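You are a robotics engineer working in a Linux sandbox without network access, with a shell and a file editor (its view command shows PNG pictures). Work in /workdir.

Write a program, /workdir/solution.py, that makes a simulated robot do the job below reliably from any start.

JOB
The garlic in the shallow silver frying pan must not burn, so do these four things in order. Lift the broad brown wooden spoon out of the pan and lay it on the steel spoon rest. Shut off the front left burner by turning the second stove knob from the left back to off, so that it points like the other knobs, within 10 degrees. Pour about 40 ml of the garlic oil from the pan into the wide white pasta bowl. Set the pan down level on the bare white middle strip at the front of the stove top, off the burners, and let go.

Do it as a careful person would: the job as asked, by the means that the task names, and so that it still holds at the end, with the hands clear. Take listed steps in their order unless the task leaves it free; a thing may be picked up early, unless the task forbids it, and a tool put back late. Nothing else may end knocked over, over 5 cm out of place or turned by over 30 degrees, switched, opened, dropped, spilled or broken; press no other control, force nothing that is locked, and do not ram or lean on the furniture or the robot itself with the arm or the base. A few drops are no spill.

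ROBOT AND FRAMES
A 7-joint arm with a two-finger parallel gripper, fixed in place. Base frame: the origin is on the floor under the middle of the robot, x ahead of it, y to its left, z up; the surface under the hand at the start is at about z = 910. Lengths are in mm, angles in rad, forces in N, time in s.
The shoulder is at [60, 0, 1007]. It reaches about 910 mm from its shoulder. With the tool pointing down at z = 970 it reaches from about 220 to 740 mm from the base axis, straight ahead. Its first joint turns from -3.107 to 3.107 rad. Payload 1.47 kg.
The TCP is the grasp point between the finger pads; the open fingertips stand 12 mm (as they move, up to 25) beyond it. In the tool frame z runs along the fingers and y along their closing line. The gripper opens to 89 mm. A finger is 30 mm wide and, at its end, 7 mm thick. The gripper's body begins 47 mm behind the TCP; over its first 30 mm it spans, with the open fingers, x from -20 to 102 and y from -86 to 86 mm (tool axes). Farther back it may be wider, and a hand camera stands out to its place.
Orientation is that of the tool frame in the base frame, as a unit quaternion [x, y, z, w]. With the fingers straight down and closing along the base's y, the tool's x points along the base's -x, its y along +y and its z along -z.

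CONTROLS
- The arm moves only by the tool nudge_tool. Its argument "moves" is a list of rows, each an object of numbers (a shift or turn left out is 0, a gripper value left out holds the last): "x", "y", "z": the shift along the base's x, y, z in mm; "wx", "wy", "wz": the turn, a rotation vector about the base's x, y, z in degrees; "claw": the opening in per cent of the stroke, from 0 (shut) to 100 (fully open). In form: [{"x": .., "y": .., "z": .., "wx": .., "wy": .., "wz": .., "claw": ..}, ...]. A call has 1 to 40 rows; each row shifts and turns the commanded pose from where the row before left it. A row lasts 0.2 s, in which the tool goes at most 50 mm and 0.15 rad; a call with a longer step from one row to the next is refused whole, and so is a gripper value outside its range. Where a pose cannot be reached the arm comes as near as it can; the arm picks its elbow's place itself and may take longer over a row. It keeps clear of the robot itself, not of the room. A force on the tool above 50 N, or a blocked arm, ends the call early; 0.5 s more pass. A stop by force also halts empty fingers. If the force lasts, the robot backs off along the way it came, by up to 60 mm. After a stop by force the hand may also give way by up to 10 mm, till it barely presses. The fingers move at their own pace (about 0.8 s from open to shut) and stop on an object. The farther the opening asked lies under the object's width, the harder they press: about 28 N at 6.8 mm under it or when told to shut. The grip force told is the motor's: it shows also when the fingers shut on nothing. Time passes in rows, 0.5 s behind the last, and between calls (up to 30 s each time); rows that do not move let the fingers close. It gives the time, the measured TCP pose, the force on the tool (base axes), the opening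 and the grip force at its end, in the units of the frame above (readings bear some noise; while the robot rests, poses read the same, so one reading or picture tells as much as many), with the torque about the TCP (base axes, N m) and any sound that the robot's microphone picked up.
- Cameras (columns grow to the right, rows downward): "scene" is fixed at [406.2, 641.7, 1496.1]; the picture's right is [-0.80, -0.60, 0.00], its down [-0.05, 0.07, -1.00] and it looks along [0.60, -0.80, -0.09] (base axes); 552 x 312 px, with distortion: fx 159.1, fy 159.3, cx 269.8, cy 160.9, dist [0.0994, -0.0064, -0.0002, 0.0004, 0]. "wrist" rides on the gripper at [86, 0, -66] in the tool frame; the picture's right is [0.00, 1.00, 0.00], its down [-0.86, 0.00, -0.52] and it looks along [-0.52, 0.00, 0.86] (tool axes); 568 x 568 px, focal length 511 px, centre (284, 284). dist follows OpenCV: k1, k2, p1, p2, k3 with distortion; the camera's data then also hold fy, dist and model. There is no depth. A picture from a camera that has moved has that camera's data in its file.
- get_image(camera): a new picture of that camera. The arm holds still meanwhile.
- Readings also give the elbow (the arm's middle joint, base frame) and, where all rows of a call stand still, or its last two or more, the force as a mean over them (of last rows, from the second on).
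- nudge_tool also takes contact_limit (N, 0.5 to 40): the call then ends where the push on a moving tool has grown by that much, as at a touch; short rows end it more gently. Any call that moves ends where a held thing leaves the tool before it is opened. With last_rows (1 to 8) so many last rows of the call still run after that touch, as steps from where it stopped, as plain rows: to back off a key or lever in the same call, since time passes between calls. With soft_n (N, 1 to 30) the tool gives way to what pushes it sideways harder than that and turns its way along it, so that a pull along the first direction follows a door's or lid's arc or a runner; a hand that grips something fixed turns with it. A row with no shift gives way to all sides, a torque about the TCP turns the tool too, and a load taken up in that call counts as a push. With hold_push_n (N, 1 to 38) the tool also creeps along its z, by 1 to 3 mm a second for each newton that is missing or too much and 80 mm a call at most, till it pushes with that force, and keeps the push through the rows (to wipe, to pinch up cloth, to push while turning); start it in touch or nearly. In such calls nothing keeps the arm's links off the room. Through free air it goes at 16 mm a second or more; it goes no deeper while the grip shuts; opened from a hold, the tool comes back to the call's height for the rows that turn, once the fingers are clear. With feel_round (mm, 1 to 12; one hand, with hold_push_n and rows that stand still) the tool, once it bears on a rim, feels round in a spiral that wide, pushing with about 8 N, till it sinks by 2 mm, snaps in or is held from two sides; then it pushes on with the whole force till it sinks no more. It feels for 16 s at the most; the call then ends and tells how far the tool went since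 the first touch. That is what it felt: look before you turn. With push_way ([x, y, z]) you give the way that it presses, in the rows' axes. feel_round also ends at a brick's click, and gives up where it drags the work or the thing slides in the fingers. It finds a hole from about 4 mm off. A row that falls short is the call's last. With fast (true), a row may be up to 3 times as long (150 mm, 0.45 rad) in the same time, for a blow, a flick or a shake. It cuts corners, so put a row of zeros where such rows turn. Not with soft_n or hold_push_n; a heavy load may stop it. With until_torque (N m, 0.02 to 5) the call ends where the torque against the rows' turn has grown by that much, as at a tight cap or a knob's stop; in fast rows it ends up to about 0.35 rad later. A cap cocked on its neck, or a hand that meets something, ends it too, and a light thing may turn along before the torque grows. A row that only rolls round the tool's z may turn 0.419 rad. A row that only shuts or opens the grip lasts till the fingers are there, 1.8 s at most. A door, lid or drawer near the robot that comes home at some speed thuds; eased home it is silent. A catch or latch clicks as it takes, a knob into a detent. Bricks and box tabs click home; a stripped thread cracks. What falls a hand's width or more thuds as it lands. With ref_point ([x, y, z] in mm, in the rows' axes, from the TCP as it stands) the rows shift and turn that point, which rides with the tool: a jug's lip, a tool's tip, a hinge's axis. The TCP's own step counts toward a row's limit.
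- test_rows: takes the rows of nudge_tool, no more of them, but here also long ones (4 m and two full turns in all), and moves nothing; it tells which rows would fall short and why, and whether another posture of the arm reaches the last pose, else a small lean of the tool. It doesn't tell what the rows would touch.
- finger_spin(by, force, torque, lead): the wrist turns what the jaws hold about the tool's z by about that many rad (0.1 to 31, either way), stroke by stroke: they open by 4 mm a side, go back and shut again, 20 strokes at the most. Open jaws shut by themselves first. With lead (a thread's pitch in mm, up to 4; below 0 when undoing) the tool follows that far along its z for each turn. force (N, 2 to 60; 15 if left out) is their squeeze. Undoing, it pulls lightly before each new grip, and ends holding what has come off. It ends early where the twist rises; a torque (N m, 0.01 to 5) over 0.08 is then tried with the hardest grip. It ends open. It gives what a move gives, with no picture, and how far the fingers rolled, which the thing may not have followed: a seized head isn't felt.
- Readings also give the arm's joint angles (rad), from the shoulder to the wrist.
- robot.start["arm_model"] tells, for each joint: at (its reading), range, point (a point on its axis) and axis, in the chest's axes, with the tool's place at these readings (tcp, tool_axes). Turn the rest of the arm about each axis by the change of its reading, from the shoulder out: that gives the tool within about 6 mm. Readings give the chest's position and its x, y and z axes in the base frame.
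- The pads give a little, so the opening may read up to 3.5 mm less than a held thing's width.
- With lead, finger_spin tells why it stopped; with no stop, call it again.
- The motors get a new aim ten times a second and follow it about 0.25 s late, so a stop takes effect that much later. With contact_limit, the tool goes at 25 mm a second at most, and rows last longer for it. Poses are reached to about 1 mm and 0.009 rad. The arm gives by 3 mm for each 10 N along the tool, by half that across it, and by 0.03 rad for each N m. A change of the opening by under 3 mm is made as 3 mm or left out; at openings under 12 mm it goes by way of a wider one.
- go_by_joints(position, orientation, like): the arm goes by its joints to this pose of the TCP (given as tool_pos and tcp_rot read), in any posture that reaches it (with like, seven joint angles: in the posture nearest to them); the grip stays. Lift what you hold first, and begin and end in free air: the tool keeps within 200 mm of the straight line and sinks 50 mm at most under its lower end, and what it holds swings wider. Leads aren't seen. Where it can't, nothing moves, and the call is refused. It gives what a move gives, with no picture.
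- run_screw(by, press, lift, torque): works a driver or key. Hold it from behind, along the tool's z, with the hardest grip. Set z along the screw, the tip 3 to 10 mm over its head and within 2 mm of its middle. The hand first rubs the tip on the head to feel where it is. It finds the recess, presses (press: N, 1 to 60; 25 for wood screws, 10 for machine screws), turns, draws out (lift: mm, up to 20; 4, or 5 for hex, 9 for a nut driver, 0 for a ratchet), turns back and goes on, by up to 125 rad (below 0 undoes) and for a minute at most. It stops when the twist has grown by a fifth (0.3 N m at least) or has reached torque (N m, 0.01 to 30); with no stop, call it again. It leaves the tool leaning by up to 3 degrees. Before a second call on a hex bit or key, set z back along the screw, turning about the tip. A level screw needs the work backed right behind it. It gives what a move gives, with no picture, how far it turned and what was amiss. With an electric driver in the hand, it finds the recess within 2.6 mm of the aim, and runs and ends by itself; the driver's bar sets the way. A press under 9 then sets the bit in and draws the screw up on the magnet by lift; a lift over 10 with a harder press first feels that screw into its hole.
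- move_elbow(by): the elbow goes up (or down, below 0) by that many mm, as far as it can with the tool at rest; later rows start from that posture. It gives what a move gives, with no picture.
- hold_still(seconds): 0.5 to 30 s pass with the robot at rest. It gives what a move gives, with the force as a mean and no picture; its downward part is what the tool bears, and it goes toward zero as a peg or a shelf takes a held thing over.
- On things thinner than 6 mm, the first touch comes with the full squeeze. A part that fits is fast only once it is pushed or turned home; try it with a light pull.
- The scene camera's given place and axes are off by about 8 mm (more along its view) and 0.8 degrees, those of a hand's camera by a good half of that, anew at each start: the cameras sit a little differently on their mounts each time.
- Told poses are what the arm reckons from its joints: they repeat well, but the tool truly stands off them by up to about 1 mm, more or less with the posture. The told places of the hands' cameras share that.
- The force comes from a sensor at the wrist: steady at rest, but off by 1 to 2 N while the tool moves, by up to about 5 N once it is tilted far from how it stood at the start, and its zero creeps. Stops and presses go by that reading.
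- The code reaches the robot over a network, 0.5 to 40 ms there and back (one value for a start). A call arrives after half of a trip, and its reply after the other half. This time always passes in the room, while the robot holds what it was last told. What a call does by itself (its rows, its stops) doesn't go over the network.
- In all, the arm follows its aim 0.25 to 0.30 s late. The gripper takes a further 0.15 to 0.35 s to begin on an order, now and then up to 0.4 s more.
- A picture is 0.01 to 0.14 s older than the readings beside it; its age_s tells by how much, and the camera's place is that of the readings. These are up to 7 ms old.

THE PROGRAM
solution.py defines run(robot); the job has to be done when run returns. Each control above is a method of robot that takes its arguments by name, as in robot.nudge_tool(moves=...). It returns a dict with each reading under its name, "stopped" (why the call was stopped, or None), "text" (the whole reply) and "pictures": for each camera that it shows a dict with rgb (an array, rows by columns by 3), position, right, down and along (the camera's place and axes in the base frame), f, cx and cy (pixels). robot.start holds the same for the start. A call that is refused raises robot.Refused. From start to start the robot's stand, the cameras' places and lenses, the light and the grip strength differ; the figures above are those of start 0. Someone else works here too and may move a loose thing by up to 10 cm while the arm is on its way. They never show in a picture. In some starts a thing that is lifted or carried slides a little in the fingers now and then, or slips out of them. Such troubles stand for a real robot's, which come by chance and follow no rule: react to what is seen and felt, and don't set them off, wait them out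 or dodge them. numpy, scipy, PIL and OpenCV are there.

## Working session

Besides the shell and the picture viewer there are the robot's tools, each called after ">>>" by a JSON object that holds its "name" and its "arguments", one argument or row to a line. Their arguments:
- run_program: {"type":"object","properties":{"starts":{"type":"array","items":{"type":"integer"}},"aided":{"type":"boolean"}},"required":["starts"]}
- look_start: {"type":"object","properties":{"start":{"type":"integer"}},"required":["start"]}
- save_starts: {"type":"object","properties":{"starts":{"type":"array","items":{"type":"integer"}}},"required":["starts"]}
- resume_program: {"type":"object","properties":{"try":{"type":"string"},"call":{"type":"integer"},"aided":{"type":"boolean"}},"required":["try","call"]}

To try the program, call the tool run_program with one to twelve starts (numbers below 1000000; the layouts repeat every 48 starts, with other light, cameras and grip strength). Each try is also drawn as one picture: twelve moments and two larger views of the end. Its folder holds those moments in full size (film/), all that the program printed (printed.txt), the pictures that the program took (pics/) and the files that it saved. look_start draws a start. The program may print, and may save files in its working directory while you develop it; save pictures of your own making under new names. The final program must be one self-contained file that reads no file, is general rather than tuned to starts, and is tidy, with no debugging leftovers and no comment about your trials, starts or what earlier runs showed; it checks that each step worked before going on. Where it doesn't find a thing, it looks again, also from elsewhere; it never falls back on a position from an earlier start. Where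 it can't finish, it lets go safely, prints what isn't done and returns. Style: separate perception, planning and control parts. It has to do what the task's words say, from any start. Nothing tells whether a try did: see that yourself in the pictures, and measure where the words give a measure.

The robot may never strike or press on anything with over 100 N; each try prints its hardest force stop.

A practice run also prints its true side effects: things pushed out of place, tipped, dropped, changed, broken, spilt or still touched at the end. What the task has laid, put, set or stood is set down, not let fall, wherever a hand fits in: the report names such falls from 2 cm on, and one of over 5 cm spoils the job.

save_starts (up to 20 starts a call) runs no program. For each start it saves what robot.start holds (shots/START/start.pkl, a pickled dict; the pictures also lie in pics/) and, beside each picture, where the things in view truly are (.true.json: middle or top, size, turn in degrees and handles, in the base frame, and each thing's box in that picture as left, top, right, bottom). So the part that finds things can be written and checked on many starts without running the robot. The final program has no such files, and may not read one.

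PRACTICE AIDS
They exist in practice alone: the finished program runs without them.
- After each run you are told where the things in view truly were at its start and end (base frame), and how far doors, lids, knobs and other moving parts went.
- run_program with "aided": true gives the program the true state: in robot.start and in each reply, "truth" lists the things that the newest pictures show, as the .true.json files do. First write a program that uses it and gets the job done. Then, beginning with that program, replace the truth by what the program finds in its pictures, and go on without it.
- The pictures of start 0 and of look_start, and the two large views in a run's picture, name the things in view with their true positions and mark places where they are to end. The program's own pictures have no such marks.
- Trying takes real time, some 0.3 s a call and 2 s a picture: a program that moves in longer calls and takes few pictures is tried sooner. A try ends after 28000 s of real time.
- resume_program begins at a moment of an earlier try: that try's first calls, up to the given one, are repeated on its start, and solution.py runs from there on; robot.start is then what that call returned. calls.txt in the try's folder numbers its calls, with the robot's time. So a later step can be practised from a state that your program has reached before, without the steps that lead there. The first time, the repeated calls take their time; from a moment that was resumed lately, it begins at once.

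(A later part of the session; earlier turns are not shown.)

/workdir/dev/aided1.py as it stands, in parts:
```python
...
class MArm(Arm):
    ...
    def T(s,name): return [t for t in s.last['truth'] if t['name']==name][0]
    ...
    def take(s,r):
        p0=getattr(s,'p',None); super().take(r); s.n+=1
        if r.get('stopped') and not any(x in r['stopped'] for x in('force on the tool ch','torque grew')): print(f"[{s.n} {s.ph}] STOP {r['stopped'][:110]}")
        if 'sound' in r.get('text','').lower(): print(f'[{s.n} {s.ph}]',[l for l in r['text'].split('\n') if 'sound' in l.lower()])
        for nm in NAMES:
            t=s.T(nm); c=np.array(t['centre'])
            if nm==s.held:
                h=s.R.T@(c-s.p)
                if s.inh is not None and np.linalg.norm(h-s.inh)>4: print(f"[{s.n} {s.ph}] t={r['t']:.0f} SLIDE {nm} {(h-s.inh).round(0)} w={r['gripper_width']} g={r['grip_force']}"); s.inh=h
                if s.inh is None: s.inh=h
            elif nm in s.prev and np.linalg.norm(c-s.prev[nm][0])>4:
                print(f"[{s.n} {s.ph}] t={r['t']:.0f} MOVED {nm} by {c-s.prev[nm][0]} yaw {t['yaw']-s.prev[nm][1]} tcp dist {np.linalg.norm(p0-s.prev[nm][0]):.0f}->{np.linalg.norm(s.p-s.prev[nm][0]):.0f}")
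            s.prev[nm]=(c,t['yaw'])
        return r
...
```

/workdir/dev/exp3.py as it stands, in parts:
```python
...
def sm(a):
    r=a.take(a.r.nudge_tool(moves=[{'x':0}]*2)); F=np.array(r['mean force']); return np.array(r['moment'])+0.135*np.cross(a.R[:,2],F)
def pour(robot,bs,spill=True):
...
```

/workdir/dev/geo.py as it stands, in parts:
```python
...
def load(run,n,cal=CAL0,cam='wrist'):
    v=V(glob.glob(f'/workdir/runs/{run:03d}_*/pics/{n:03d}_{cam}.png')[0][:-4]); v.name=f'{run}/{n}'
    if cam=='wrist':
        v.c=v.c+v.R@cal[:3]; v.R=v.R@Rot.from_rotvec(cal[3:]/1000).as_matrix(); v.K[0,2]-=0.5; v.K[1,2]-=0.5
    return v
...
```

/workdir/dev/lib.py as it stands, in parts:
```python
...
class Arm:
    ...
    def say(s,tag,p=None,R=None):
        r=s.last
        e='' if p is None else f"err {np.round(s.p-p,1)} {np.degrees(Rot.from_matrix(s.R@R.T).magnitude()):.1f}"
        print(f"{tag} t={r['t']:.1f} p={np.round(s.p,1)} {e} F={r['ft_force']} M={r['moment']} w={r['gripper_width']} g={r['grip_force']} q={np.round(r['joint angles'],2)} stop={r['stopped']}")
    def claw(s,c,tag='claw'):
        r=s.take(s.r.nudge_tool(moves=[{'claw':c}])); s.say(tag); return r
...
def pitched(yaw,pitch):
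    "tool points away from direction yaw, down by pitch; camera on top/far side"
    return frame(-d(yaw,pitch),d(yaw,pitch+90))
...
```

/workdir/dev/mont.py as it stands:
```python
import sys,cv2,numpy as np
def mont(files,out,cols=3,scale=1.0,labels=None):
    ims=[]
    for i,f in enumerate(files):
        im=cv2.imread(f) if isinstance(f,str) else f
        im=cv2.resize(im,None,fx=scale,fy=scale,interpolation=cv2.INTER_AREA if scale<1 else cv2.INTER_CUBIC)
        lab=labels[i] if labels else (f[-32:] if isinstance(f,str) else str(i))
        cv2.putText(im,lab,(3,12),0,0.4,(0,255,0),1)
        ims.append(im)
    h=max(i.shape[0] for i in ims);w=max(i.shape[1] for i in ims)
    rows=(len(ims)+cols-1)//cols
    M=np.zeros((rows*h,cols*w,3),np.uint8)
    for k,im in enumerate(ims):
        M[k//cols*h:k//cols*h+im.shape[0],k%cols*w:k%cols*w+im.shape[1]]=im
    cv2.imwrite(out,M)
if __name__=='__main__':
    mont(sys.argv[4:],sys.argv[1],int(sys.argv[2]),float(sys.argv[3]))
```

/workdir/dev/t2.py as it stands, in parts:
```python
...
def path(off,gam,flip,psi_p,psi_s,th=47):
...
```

View /tmp/m.png

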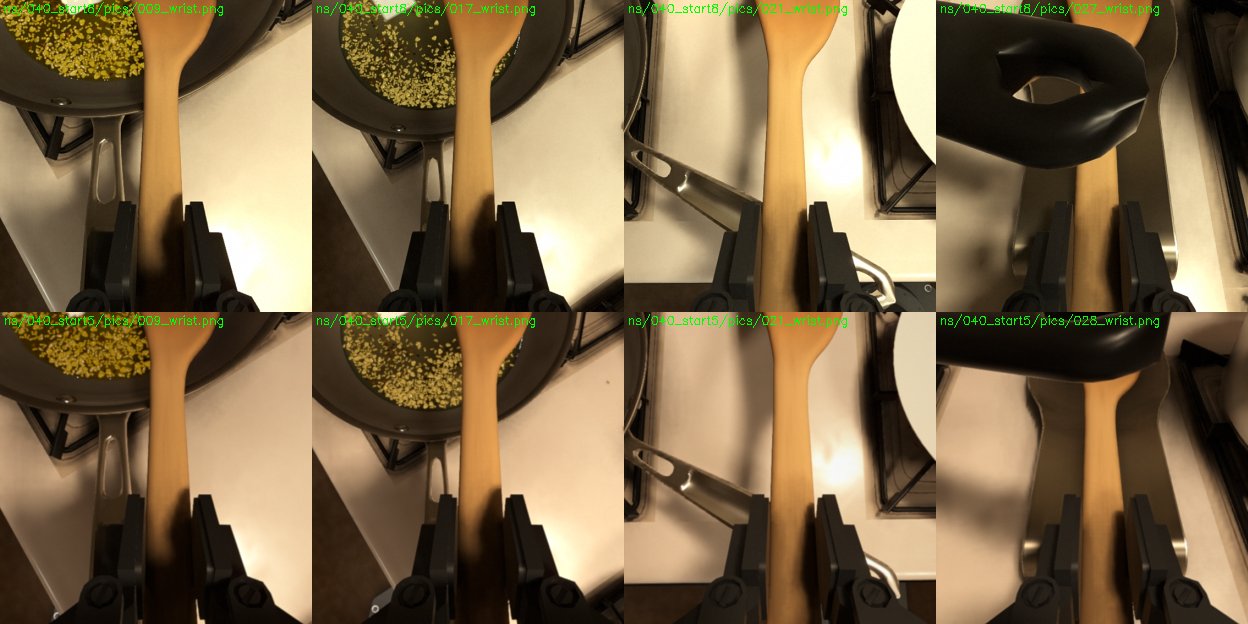

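```bash
cd /workdir; python3 - <<'E'
import json,glob
seen={}
for s in range(0,48,5):
  for f in glob.glob(f'shots/{s}/pics/*.true.json'):
    d=json.load(open(f))
    for t in (d if isinstance(d,list) else d.get('things',d.get('truth'))):
        k=(t['name'],tuple(t.get('centre',t.get('top'))))
        if k not in seen: seen[k]=t
for k,t in sorted(seen.items()): print({a:b for a,b in t.items() if a!='box'})
E
cat runs/040_start8/pics/027_wrist.json; ls shots/0 shots/0/pics
```

```text
{'name': 'back left burner knob', 'centre': [585.0, -403.0, 838.0], 'handles': [[585.0, -393.0, 838.0]], 'moves': 'turns', 'axis': [0.0, 1.0, 0.0], 'pivot': [585.0, -413.0, 838.0], 'now': 0.0, 'shut_open': [0.0, 165.0]}
{'name': 'back right burner knob', 'centre': [-19.0, -303.0, 838.0], 'handles': [[-19.0, -293.0, 838.0]], 'moves': 'turns', 'axis': [0.0, 1.0, 0.0], 'pivot': [-19.0, -313.0, 838.0], 'now': 0.0, 'shut_open': [0.0, 165.0]}
{'name': 'back right burner knob', 'centre': [31.0, -353.0, 838.0], 'handles': [[31.0, -343.0, 838.0]], 'moves': 'turns', 'axis': [0.0, 1.0, 0.0], 'pivot': [31.0, -363.0, 838.0], 'now': 0.0, 'shut_open': [0.0, 165.0]}
{'name': 'back right burner knob', 'centre': [31.0, -303.0, 838.0], 'handles': [[31.0, -293.0, 838.0]], 'moves': 'turns', 'axis': [0.0, 1.0, 0.0], 'pivot': [31.0, -313.0, 838.0], 'now': 0.0, 'shut_open': [0.0, 165.0]}
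{'name': 'back right burner knob', 'centre': [81.0, -353.0, 838.0], 'handles': [[81.0, -343.0, 838.0]], 'moves': 'turns', 'axis': [0.0, 1.0, 0.0], 'pivot': [81.0, -363.0, 838.0], 'now': 0.0, 'shut_open': [0.0, 165.0]}
{'name': 'burner grate', 'centre': [62.0, -696.0, 922.0], 'size': [223.0, 230.0, 24.0], 'yaw': 0.0, 'tilt': 0, 'foot_top_z': [910.0, 934.0]}
{'name': 'burner grate', 'centre': [62.0, -473.0, 922.0], 'size': [223.0, 230.0, 24.0], 'yaw': 180.0, 'tilt': 0, 'foot_top_z': [910.0, 934.0]}
{'name': 'burner grate', 'centre': [62.0, -472.0, 922.0], 'size': [223.0, 230.0, 24.0], 'yaw': 180.0, 'tilt': 0, 'foot_top_z': [910.0, 934.0]}
{'name': 'burner grate', 'centre': [112.0, -523.0, 922.0], 'size': [223.0, 230.0, 24.0], 'yaw': 180.0, 'tilt': 0, 'foot_top_z': [910.0, 934.0]}
{'name': 'burner grate', 'centre': [112.0, -522.0, 922.0], 'size': [223.0, 230.0, 24.0], 'yaw': 180.0, 'tilt': 0, 'foot_top_z': [910.0, 934.0]}
{'name': 'burner grate', 'centre': [112.0, -473.0, 922.0], 'size': [223.0, 230.0, 24.0], 'yaw': 180.0, 'tilt': 0, 'foot_top_z': [910.0, 934.0]}
{'name': 'burner grate', 'centre': [162.0, -523.0, 922.0], 'size': [223.0, 230.0, 24.0], 'yaw': 180.0, 'tilt': 0, 'foot_top_z': [910.0, 934.0]}
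{'name': 'burner grate', 'centre': [500.0, -573.0, 922.0], 'size': [223.0, 230.0, 24.0], 'yaw': 180.0, 'tilt': 0, 'foot_top_z': [910.0, 934.0]}
{'name': 'burner grate', 'centre': [500.0, -473.0, 922.0], 'size': [223.0, 230.0, 24.0], 'yaw': 180.0, 'tilt': 0, 'foot_top_z': [910.0, 934.0]}
{'name': 'burner grate', 'centre': [500.0, -472.0, 922.0], 'size': [223.0, 230.0, 24.0], 'yaw': -180.0, 'tilt': 0, 'foot_top_z': [910.0, 934.0]}
{'name': 'front left burner knob', 'centre': [485.0, -403.0, 838.0], 'handles': [[485.0, -393.0, 838.0]], 'moves': 'turns', 'axis': [0.0, 1.0, 0.0], 'pivot': [485.0, -413.0, 838.0], 'now': 90.0, 'shut_open': [0.0, 165.0]}
{'name': 'front left burner knob', 'centre': [485.0, -303.0, 838.0], 'handles': [[485.0, -293.0, 838.0]], 'moves': 'turns', 'axis': [0.0, 1.0, 0.0], 'pivot': [485.0, -313.0, 838.0], 'now': 90.0, 'shut_open': [0.0, 165.0]}
{'name': 'front left burner knob', 'centre': [535.0, -353.0, 838.0], 'handles': [[535.0, -343.0, 838.0]], 'moves': 'turns', 'axis': [0.0, 1.0, 0.0], 'pivot': [535.0, -363.0, 838.0], 'now': 90.0, 'shut_open': [0.0, 165.0]}
{'name': 'front left burner knob', 'centre': [535.0, -303.0, 838.0], 'handles': [[535.0, -293.0, 838.0]], 'moves': 'turns', 'axis': [0.0, 1.0, 0.0], 'pivot': [535.0, -313.0, 838.0], 'now': 90.0, 'shut_open': [0.0, 165.0]}
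{'name': 'front left burner knob', 'centre': [585.0, -353.0, 838.0], 'handles': [[585.0, -343.0, 838.0]], 'moves': 'turns', 'axis': [0.0, 1.0, 0.0], 'pivot': [585.0, -363.0, 838.0], 'now': 90.0, 'shut_open': [0.0, 165.0]}
{'name': 'front right burner knob', 'centre': [81.0, -303.0, 838.0], 'handles': [[81.0, -293.0, 838.0]], 'moves': 'turns', 'axis': [0.0, 1.0, 0.0], 'pivot': [81.0, -313.0, 838.0], 'now': 0.0, 'shut_open': [0.0, 165.0]}
{'name': 'front right burner knob', 'centre': [131.0, -353.0, 838.0], 'handles': [[131.0, -343.0, 838.0]], 'moves': 'turns', 'axis': [0.0, 1.0, 0.0], 'pivot': [131.0, -363.0, 838.0], 'now': 0.0, 'shut_open': [0.0, 165.0]}
{'name': 'front right burner knob', 'centre': [131.0, -303.0, 838.0], 'handles': [[131.0, -293.0, 838.0]], 'moves': 'turns', 'axis': [0.0, 1.0, 0.0], 'pivot': [131.0, -313.0, 838.0], 'now': 0.0, 'shut_open': [0.0, 165.0]}
{'name': 'front right burner knob', 'centre': [181.0, -353.0, 838.0], 'handles': [[181.0, -343.0, 838.0]], 'moves': 'turns', 'axis': [0.0, 1.0, 0.0], 'pivot': [181.0, -363.0, 838.0], 'now': 0.0, 'shut_open': [0.0, 165.0]}
{'name': 'frying pan', 'centre': [408.0, -529.0, 978.0], 'size': [468.0, 265.0, 88.0], 'yaw': 152.0, 'tilt': 0, 'foot_top_z': [934.0, 1022.0], 'handles': [[276.0, -459.0, 1008.0]]}
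{'name': 'frying pan', 'centre': [408.0, -429.0, 978.0], 'size': [468.0, 265.0, 88.0], 'yaw': 152.0, 'tilt': 0, 'foot_top_z': [934.0, 1022.0], 'handles': [[277.0, -359.0, 1008.0]]}
{'name': 'frying pan', 'centre': [458.0, -479.0, 978.0], 'size': [468.0, 265.0, 88.0], 'yaw': 152.0, 'tilt': 0, 'foot_top_z': [934.0, 1022.0], 'handles': [[327.0, -409.0, 1008.0]]}
{'name': 'frying pan', 'centre': [458.0, -429.0, 978.0], 'size': [468.0, 265.0, 88.0], 'yaw': 152.0, 'tilt': 0, 'foot_top_z': [934.0, 1022.0], 'handles': [[327.0, -359.0, 1008.0]]}
{'name': 'frying pan', 'centre': [508.0, -479.0, 978.0], 'size': [468.0, 265.0, 88.0], 'yaw': 152.0, 'tilt': 0, 'foot_top_z': [934.0, 1022.0], 'handles': [[377.0, -409.0, 1008.0]]}
{'name': 'hood light knob', 'centre': [50.0, -421.0, 1655.0], 'handles': [[50.0, -413.0, 1655.0]], 'moves': 'turns', 'axis': [0.0, -1.0, 0.0], 'pivot': [50.0, -429.0, 1655.0], 'now': 90.0, 'shut_open': [0.0, 90.0]}
{'name': 'oven knob', 'centre': [283.0, -403.0, 838.0], 'handles': [[283.0, -393.0, 838.0]], 'moves': 'turns', 'axis': [0.0, 1.0, 0.0], 'pivot': [283.0, -413.0, 838.0], 'now': 0.0, 'shut_open': [0.0, 265.0]}
{'name': 'oven knob', 'centre': [283.0, -303.0, 838.0], 'handles': [[283.0, -293.0, 838.0]], 'moves': 'turns', 'axis': [0.0, 1.0, 0.0], 'pivot': [283.0, -313.0, 838.0], 'now': 0.0, 'shut_open': [0.0, 265.0]}
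{'name': 'pasta bowl', 'centre': [62.0, -569.0, 956.0], 'size': [230.0, 226.0, 45.0], 'yaw': 180.0, 'tilt': 0, 'foot_top_z': [934.0, 979.0]}
{'name': 'pasta bowl', 'centre': [62.0, -469.0, 956.0], 'size': [230.0, 226.0, 45.0], 'yaw': 180.0, 'tilt': 0, 'foot_top_z': [934.0, 979.0]}
{'name': 'pasta bowl', 'centre': [112.0, -519.0, 956.0], 'size': [230.0, 226.0, 45.0], 'yaw': 180.0, 'tilt': 0, 'foot_top_z': [934.0, 979.0]}
{'name': 'pasta bowl', 'centre': [112.0, -469.0, 956.0], 'size': [230.0, 226.0, 45.0], 'yaw': 180.0, 'tilt': 0, 'foot_top_z': [934.0, 979.0]}
{'name': 'pasta bowl', 'centre': [162.0, -519.0, 956.0], 'size': [230.0, 226.0, 45.0], 'yaw': 180.0, 'tilt': 0, 'foot_top_z': [934.0, 979.0]}
{'name': 'spoon rest', 'centre': [252.0, -811.0, 930.0], 'size': [245.0, 118.0, 31.0], 'yaw': -91.0, 'tilt': 0, 'foot_top_z': [914.0, 945.0]}
{'name': 'spoon rest', 'centre': [252.0, -711.0, 930.0], 'size': [245.0, 118.0, 31.0], 'yaw': -91.0, 'tilt': 0, 'foot_top_z': [914.0, 945.0]}
{'name': 'spoon rest', 'centre': [302.0, -761.0, 930.0], 'size': [245.0, 118.0, 31.0], 'yaw': -91.0, 'tilt': 0, 'foot_top_z': [914.0, 945.0]}
{'name': 'spoon rest', 'centre': [302.0, -711.0, 930.0], 'size': [245.0, 118.0, 31.0], 'yaw': -91.0, 'tilt': 0, 'foot_top_z': [914.0, 945.0]}
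{'name': 'spoon rest', 'centre': [352.0, -761.0, 930.0], 'size': [245.0, 118.0, 31.0], 'yaw': -91.0, 'tilt': 0, 'foot_top_z': [914.0, 945.0]}
{'name': 'stock pot', 'centre': [62.0, -699.0, 1003.0], 'size': [278.0, 218.0, 137.0], 'yaw': -90.0, 'tilt': 0, 'foot_top_z': [934.0, 1071.0], 'handles': [[62.0, -834.0, 1041.0], [62.0, -564.0, 1041.0]]}
{'name': 'stock pot', 'centre': [112.0, -749.0, 1003.0], 'size': [278.0, 218.0, 137.0], 'yaw': -90.0, 'tilt': 0, 'foot_top_z': [934.0, 1071.0], 'handles': [[112.0, -884.0, 1041.0], [112.0, -614.0, 1041.0]]}
{'name': 'stock pot lid', 'centre': [62.0, -699.0, 1094.0], 'size': [220.0, 220.0, 59.0], 'yaw': -90.0, 'tilt': 0, 'foot_top_z': [1064.0, 1124.0], 'handles': [[62.0, -699.0, 1118.0]]}
{'name': 'stock pot lid', 'centre': [112.0, -749.0, 1094.0], 'size': [220.0, 220.0, 59.0], 'yaw': -90.0, 'tilt': 0, 'foot_top_z': [1064.0, 1124.0], 'handles': [[112.0, -749.0, 1118.0]]}
{'name': 'stock pot lid', 'centre': [112.0, -699.0, 1094.0], 'size': [220.0, 220.0, 59.0], 'yaw': -90.0, 'tilt': 0, 'foot_top_z': [1064.0, 1124.0], 'handles': [[112.0, -699.0, 1118.0]]}
{'name': 'stock pot lid', 'centre': [162.0, -749.0, 1094.0], 'size': [220.0, 220.0, 59.0], 'yaw': -90.0, 'tilt': 0, 'foot_top_z': [1064.0, 1124.0], 'handles': [[162.0, -749.0, 1118.0]]}
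{'name': 'stove middle strip', 'top': [281.0, -535.0, 914.0], 'size': [194.0, 250.0], 'yaw': 180.0}
{'name': 'stove middle strip', 'top': [281.0, -435.0, 914.0], 'size': [194.0, 250.0], 'yaw': 180.0}
{'name': 'stove middle strip', 'top': [331.0, -485.0, 914.0], 'size': [194.0, 250.0], 'yaw': 180.0}
{'name': 'stove middle strip', 'top': [331.0, -435.0, 914.0], 'size': [194.0, 250.0], 'yaw': 180.0}
{'name': 'stove middle strip', 'top': [381.0, -485.0, 914.0], 'size': [194.0, 250.0], 'yaw': 180.0}
{'name': 'wooden spoon', 'centre': [369.0, -552.0, 985.0], 'size': [305.0, 72.0, 10.0], 'yaw': 147.0, 'tilt': 18, 'foot_top_z': [934.0, 1036.0]}
{'name': 'wooden spoon', 'centre': [369.0, -452.0, 985.0], 'size': [305.0, 72.0, 10.0], 'yaw': 147.0, 'tilt': 18, 'foot_top_z': [934.0, 1036.0]}
{'name': 'wooden spoon', 'centre': [419.0, -502.0, 985.0], 'size': [305.0, 72.0, 10.0], 'yaw': 147.0, 'tilt': 18, 'foot_top_z': [934.0, 1036.0]}
{'name': 'wooden spoon', 'centre': [419.0, -452.0, 985.0], 'size': [305.0, 72.0, 10.0], 'yaw': 147.0, 'tilt': 18, 'foot_top_z': [934.0, 1036.0]}
{'name': 'wooden spoon', 'centre': [469.0, -502.0, 985.0], 'size': [305.0, 72.0, 10.0], 'yaw': 147.0, 'tilt': 18, 'foot_top_z': [934.0, 1036.0]}
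{"position": [352.3, -637.8, 1081.2], "right": [-0.9999, 0.0117, -0.0026], "down": [0.0118, 0.9208, -0.3898], "along": [-0.0022, -0.3898, -0.9209], "f": 510.9, "cx": 284.0, "cy": 284.0, "age_s": 0.076}shots/0:
pics
start.pkl

shots/0/pics:
000_scene.json
000_scene.png
000_scene.true.json
000_wrist.json
000_wrist.png
000_wrist.true.json
```

```bash
cd /workdir; cat > dev/exp5.py <<'E'
from aided1 import *
def torq(robot,variants):
    MArm.ph='start'; MArm.prev={}; a=MArm(robot)
    sh=np.array(a.T('stove middle strip')['top'])-[281,-435,914]
    jgo(a,sh*0.5+[250,-400,1180],pitched(120,80),like=[-1.1,-0.3,0,1.7,0,1.3,0]); a.claw(38)
    def spoon():
        t=a.T('wooden spoon'); S=sf(t['yaw'],t['tilt']); return np.array(t['centre'])+S[:,1]*-4.5,S,t
    def rel():
        o,S,t=spoon(); return round(float(np.degrees(np.arccos(-S[:,0]@a.R[:,2]))),1)
    def M():
        r=a.take(robot.nudge_tool(moves=[{'x':0}]*3)); return float(np.array(r['moment'])@a.R[:,1]),float(r['mean force'][2])
    a.take=lambda r: Arm.take(a,r)
    first=True
    for sc,al,dep in variants:
        for dz in ((100,50,15,0) if first else (0,)):
            o,S,t=spoon(); R=pitched(t['yaw'],t['tilt']+al); n=S[:,2]
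            p=o+S[:,0]*sc-n*dep+R[:,0]*15-R[:,2]*24.5
            a.go(p+n*dz,R,**(dict(step=3,contact_limit=3) if dz==0 else {}))
        m0=M(); a.claw(0); p0=a.p.copy(); R0=a.R.copy(); 
        a.go(a.p+[0,0,25],step=6); m1=M(); L=[]; r0=rel()
        for k in range(4):
            a.go(None,rot(a.R[:,1],-3.0)@a.R,astep=1); L.append((rel(),round(M()[0]-m1[0],3)))
        print(sc,al,dep,'w',a.last['gripper_width'],'g',a.last['grip_force'],'weight',np.round(np.subtract(m1,m0),3),r0,L)
        a.go(p0+(25*-S[:,1] if first else 0)+[0,0,8],R0,step=5); a.go(a.p-[0,0,8],step=3); a.claw(38); first=False
E
cat > solution.py <<'E'
import sys; sys.path.insert(0,'/workdir/dev')
from exp5 import *
def run(robot): torq(robot,[(110,47,10),(110,47,20),(110,32,10),(105,32,17),(100,32,24),(88,32,10),(90,22,20)])
E
```

```text
(no output)
```

>>> {"name": "run_program", "arguments": {
  "starts": [5],
  "aided": true
}}

```text
start 5: the program ran to its end; ended at 150 s after 117 calls; force stops 0; side effects: frying pan is still touched; picture: runs/041_start5/film.png
truly, at the start (base frame, mm): wooden spoon middle [369.0, -452.0, 985.0], turned 147.0 degrees; spoon rest middle [252.0, -711.0, 930.0], turned -91.0 degrees; front left burner knob middle [485.0, -303.0, 838.0], turned to 90.0 degrees (shut 0.0, open 165.0); frying pan middle [408.0, -429.0, 978.0], turned 152.0 degrees; pasta bowl middle [62.0, -469.0, 956.0], turned 180.0 degrees; stove middle strip top [281.0, -435.0, 914.0], turned 180.0 degrees; burner grate middle [62.0, -473.0, 922.0], turned 180.0 degrees; stock pot lid middle [62.0, -699.0, 1094.0], turned -90.0 degrees; back right burner knob middle [-19.0, -303.0, 838.0], turned to 0.0 degrees (shut 0.0, open 165.0); front right burner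 knob middle [81.0, -303.0, 838.0], turned to 0.0 degrees (shut 0.0, open 165.0)
truly, at the end (base frame, mm): wooden spoon middle [393.0, -444.0, 977.0], turned 143.0 degrees; spoon rest middle [252.0, -711.0, 930.0], turned -91.0 degrees; front left burner knob middle [485.0, -303.0, 838.0], turned to 90.0 degrees (shut 0.0, open 165.0); frying pan middle [393.0, -432.0, 977.0], turned 145.0 degrees; pasta bowl middle [62.0, -469.0, 956.0], turned 180.0 degrees; stove middle strip top [281.0, -435.0, 914.0], turned 180.0 degrees; oven knob middle [283.0, -303.0, 838.0], turned to 0.0 degrees (shut 0.0, open 265.0); burner grate middle [500.0, -473.0, 922.0], turned 180.0 degrees; burner grate middle [62.0, -473.0, 922.0], turned 180.0 degrees; front right burner knob middle [81.0, -303.0, 838.0], turned to 0.0 degrees (shut 0.0, open 165.0); back left burner knob middle [585.0, -303.0, 838.0], turned to 0.0 degrees (shut 0.0, open 165.0); saucepan middle [424.0, -684.0, 993.0], turned 154.0 degrees; burner grate middle [500.0, -696.0, 922.0], turned 0.0 degrees; back right burner knob middle [-19.0, -303.0, 838.0], turned to 0.0 degrees (shut 0.0, open 165.0); cast iron griddle middle [552.0, -700.0, 1027.0], turned 30.0 degrees; stock pot middle [62.0, -699.0, 1003.0], turned -90.0 degrees
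truly, parts that move: front left burner knob turns from 0 (shut) to 165 (open) degrees: 90 at the start, 90 to 90 on the way, 90 at the end; back right burner knob turns from 0 (shut) to 165 (open) degrees: 0 at the start, 0 to 0 on the way, 0 at the end; front right burner knob turns from 0 (shut) to 165 (open) degrees: 0 at the start, 0 to 0 on the way, 0 at the end; oven knob turns from 0 (shut) to 265 (open) degrees: 0 at the start, 0 to 0 on the way, 0 at the end; back left burner knob turns from 0 (shut) to 165 (open) degrees: 0 at the start, 0 to 0 on the way, 0 at the end
110 47 10 w 21.1 g 20.0 weight [-0.08 -0.65] 48.0 [(47.8, 0.008), (47.9, -0.044), (50.1, 0.175), (53.3, 0.078)]
110 47 20 w 23.6 g 19.9 weight [-0.04 -4.96] 43.1 [(45.9, 0.015), (48.7, 0.067), (51.8, -0.003), (54.5, 0.091)]
110 32 10 w 22.8 g 20.1 weight [ 0.04 -4.72] 28.0 [(31.1, -0.002), (34.0, 0.015), (36.8, 0.026), (39.8, 0.031)]
105 32 17 w 22.8 g 19.6 weight [ 0.04 -4.11] 26.9 [(29.8, 0.078), (32.7, 0.056), (35.8, 0.07), (38.5, 0.062)]
100 32 24 w 22.8 g 20.0 weight [-0.1  -4.83] 27.0 [(29.7, 0.182), (32.6, 0.274), (35.7, 0.175), (38.9, 0.179)]
88 32 10 w 0.0 g 14.8 weight [-0.04 -0.01] 31.9 [(34.6, 0.034), (37.8, 0.021), (40.9, 0.012), (43.7, 0.034)]
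90 22 20 w 20.8 g 19.6 weight [ 0.2  -3.07] 23.1 [(23.0, -0.012), (23.9, 0.218), (27.0, 0.126), (30.2, 0.132)]
```

```bash
cd /workdir; cat > dev/exp5.py <<'E'
from aided1 import *
def torq(robot,variants):
    MArm.ph='start'; MArm.prev={}; a=MArm(robot)
    sh=np.array(a.T('stove middle strip')['top'])-[281,-435,914]
    jgo(a,sh*0.5+[250,-400,1180],pitched(120,80),like=[-1.1,-0.3,0,1.7,0,1.3,0]); a.claw(38)
    def spoon():
        t=a.T('wooden spoon'); S=sf(t['yaw'],t['tilt']); return np.array(t['centre'])+S[:,1]*-4.5,S,t
    def rel():
        o,S,t=spoon(); return round(float(np.degrees(np.arccos(-S[:,0]@a.R[:,2]))),1)
    def M():
        rs=[a.take(robot.nudge_tool(moves=[{'x':0}])) for _ in range(3)]; return np.array([np.mean([np.array(r['moment'])@a.R[:,1] for r in rs]),np.mean([r['ft_force'][2] for r in rs])])
    a.take=lambda r: Arm.take(a,r)
    def grip(sc,al,dep):
        for dz in (50,15,0):
            o,S,t=spoon(); R=pitched(t['yaw'],t['tilt']+al); n=S[:,2]
            p=o+S[:,0]*sc-n*dep+R[:,0]*15-R[:,2]*24.5
            a.go(p+n*dz,R,**(dict(step=5) if dz==0 else {}))
    grip(88,32,10); a.claw(0); a.go(a.p+[0,0,15],step=6); o,S,t=spoon(); Q=rot([0,0,1],16); c=o-S[:,0]*40
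    a.go(c+Q@(a.p-c)+S[:,1]*8,Q@a.R); a.go(a.p-[0,0,14],step=4); a.claw(38); print(a.T('wooden spoon'))
    for sc,al,dep in variants:
        grip(sc,al,dep)
        m0=M(); a.claw(0); p0=a.p.copy(); R0=a.R.copy(); 
        a.go(a.p+[0,0,15],step=6); m1=M(); L=[]; r0=rel(); a.go(None,rot(a.R[:,1],-4.0)@a.R,astep=1)
        for k in range(2):
            a.go(None,rot(a.R[:,1],-2.0)@a.R,astep=1); L.append((rel(),(M()-m0).round(3)))
        print(sc,al,dep,'w',a.last['gripper_width'],'g',a.last['grip_force'],'weight',np.round(np.subtract(m1,m0),3),r0,L)
        a.go(p0+[0,0,2],step=3); a.claw(38)
E
cat > solution.py <<'E'
import sys; sys.path.insert(0,'/workdir/dev')
from exp5 import *
def run(robot): torq(robot,[(110,47,10),(105,47,22),(110,32,10),(105,32,17),(100,32,24),(88,32,10),(90,22,20),(70,32,24)])
E
```

```text
(no output)
```

>>> {"name": "run_program", "arguments": {
  "starts": [5],
  "aided": true
}}

```text
start 5: the program ran to its end; ended at 181 s after 186 calls; force stops 0; side effects: harm booked: garlic burnt (frying pan, law saute: 0 to 1); picture: runs/042_start5/film.png
truly, at the start (base frame, mm): wooden spoon middle [369.0, -452.0, 985.0], turned 147.0 degrees; spoon rest middle [252.0, -711.0, 930.0], turned -91.0 degrees; front left burner knob middle [485.0, -303.0, 838.0], turned to 90.0 degrees (shut 0.0, open 165.0); frying pan middle [408.0, -429.0, 978.0], turned 152.0 degrees; pasta bowl middle [62.0, -469.0, 956.0], turned 180.0 degrees; stove middle strip top [281.0, -435.0, 914.0], turned 180.0 degrees; burner grate middle [62.0, -473.0, 922.0], turned 180.0 degrees; stock pot lid middle [62.0, -699.0, 1094.0], turned -90.0 degrees; back right burner knob middle [-19.0, -303.0, 838.0], turned to 0.0 degrees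 (shut 0.0, open 165.0); front right burner knob middle [81.0, -303.0, 838.0], turned to 0.0 degrees (shut 0.0, open 165.0)
truly, at the end (base frame, mm): wooden spoon middle [351.0, -468.0, 991.0], turned 161.0 degrees; spoon rest middle [252.0, -711.0, 930.0], turned -91.0 degrees; front left burner knob middle [485.0, -303.0, 838.0], turned to 90.0 degrees (shut 0.0, open 165.0); frying pan middle [408.0, -429.0, 978.0], turned 152.0 degrees; pasta bowl middle [62.0, -469.0, 956.0], turned 180.0 degrees; stove middle strip top [281.0, -435.0, 914.0], turned 180.0 degrees; oven knob middle [283.0, -303.0, 838.0], turned to 0.0 degrees (shut 0.0, open 265.0); burner grate middle [500.0, -473.0, 922.0], turned 180.0 degrees; burner grate middle [62.0, -473.0, 922.0], turned 180.0 degrees; front right burner knob middle [81.0, -303.0, 838.0], turned to 0.0 degrees (shut 0.0, open 165.0); saucepan middle [424.0, -684.0, 993.0], turned 154.0 degrees; stock pot middle [62.0, -699.0, 1003.0], turned -90.0 degrees; stock pot lid middle [62.0, -699.0, 1094.0], turned -90.0 degrees; burner grate middle [500.0, -696.0, 922.0], turned 0.0 degrees; cast iron griddle middle [552.0, -700.0, 1027.0], turned 30.0 degrees; back right burner knob middle [-19.0, -303.0, 838.0], turned to 0.0 degrees (shut 0.0, open 165.0)
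truly, parts that move: front left burner knob turns from 0 (shut) to 165 (open) degrees: 90 at the start, 90 to 90 on the way, 90 at the end; back right burner knob turns from 0 (shut) to 165 (open) degrees: 0 at the start, 0 to 0 on the way, 0 at the end; front right burner knob turns from 0 (shut) to 165 (open) degrees: 0 at the start, 0 to 0 on the way, 0 at the end; oven knob turns from 0 (shut) to 265 (open) degrees: 0 at the start, 0 to 0 on the way, 0 at the end; back left burner knob turns from 0 (shut) to 165 (open) degrees: 0 at the start, 0 to 0 on the way, 0 at the end
{'name': 'wooden spoon', 'centre': [362.0, -470.0, 987.0], 'size': [305.0, 72.0, 10.0], 'yaw': 162.0, 'tilt': 18, 'foot_top_z': [934.0, 1039.0]}
110 47 10 w 21.1 g 19.7 weight [-0.1  -0.47] 47.0 [(48.9, array([-0.03, -0.33])), (50.8, array([0.04, 0.07]))]
105 47 22 w 21.1 g 20.4 weight [-0.09 -0.83] 47.1 [(48.4, array([0.23, 0.53])), (50.5, array([0.17, 0.3 ]))]
110 32 10 w 21.1 g 20.1 weight [-0.07 -0.67] 31.8 [(34.7, array([ 0.04, -0.2 ])), (36.7, array([ 0.05, -0.07]))]
105 32 17 w 21.1 g 20.1 weight [-0.1  -0.47] 32.3 [(34.9, array([0.1 , 0.17])), (36.9, array([0.08, 0.2 ]))]
100 32 24 w 21.1 g 19.9 weight [-0.02 -0.9 ] 32.4 [(33.8, array([0.34, 0.77])), (36.1, array([0.3 , 0.83]))]
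88 32 10 w 20.8 g 19.7 weight [-0.1 -0.4] 31.8 [(33.9, array([ 0.05, -0.1 ])), (35.8, array([ 0.09, -0.07]))]
90 22 20 w 20.8 g 20.0 weight [-0.06 -0.8 ] 22.0 [(24.7, array([0.19, 1.13])), (26.9, array([0.22, 0.6 ]))]
70 32 24 w 20.4 g 20.1 weight [-0.08 -0.57] 32.1 [(33.3, array([0.28, 1.07])), (35.7, array([0.24, 0.8 ]))]
```

```bash
cd /workdir; for r in 005 006 007 008 009 010; do echo $r $(ls runs/${r}_start0/pics/*wrist.png | xargs -n1 basename | cut -c1-3); done; python3 dev/mont.py /tmp/m.png 5 0.45 $(ls runs/005_start0/pics/*_wrist.png | tail -n +2 | head -10) $(ls runs/006_start0/pics/*_wrist.png | tail -n +2| head -15)
```

```text
005 000 003 006 008 010 012 015 017 019 022
006 000 004 006 008 010 013 015 018 020 022 024 027 029
007 000 030 034 036 038 041
008 000 003 011 014 018 026 029 033 041 044 048 056 059 063 071 074
009 000 011 015 017 019 022 024 026 031 033 035
010 047 049 055 059 062 065 067 069
```

View /tmp/m.png

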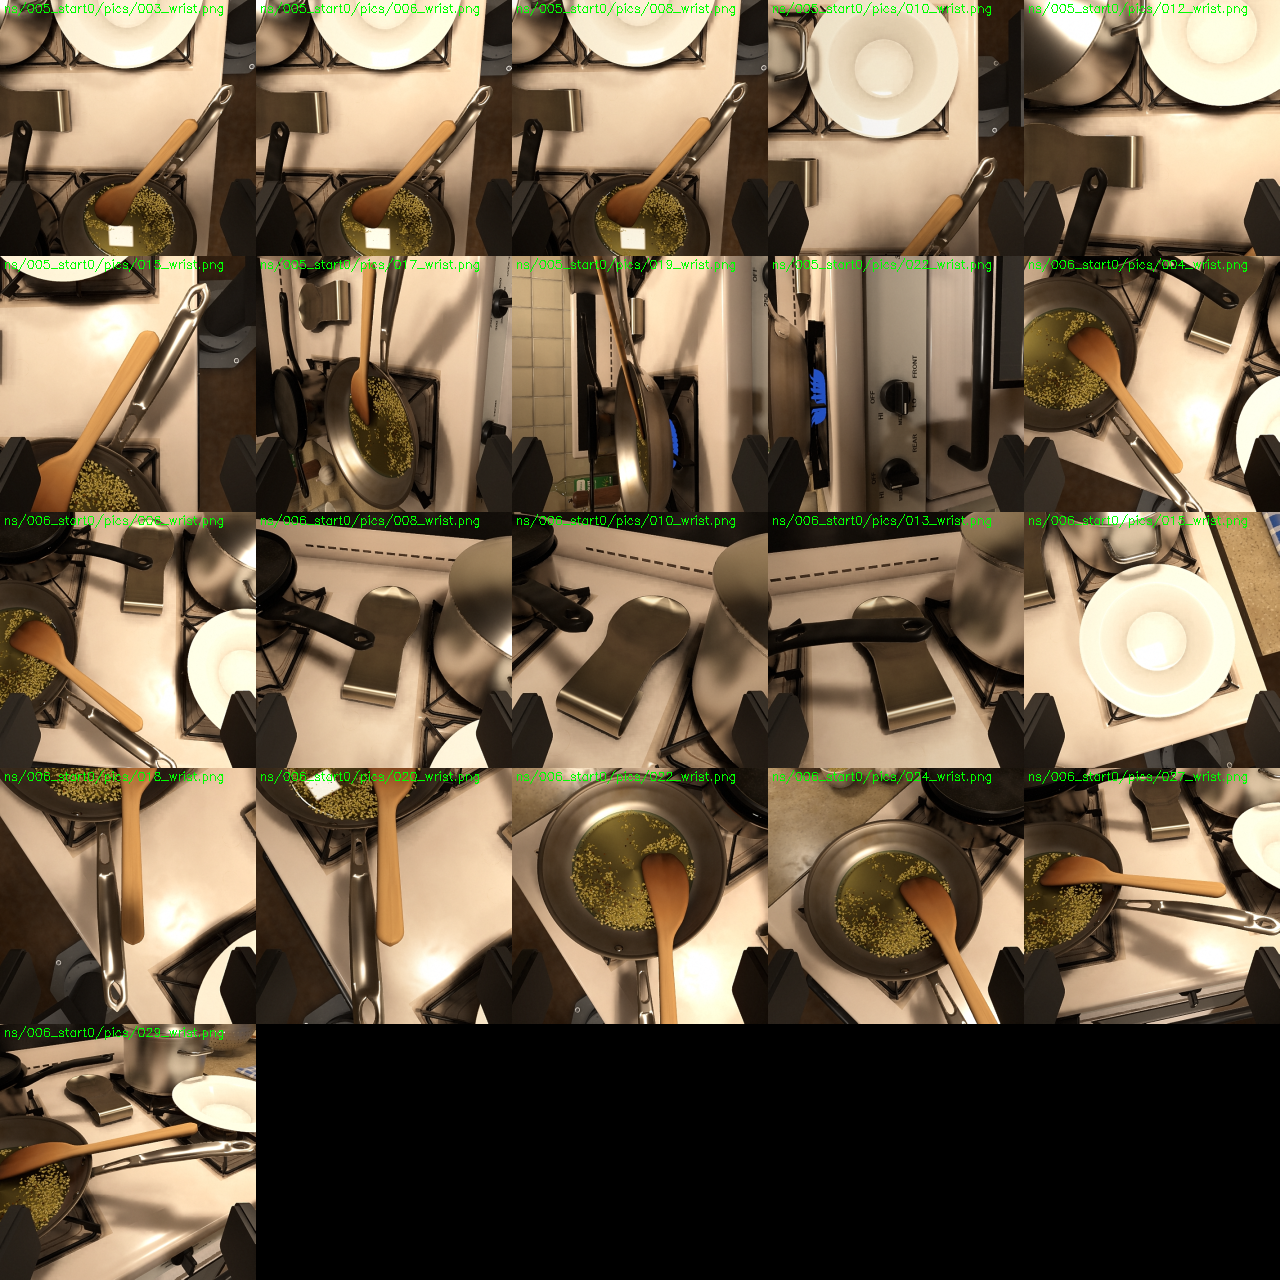

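```bash
cd /workdir; python3 dev/mont.py /tmp/m.png 3 0.75 runs/009_start0/pics/0{15,19,22,26,31,35}_wrist.png
```

```text
(no output)
```

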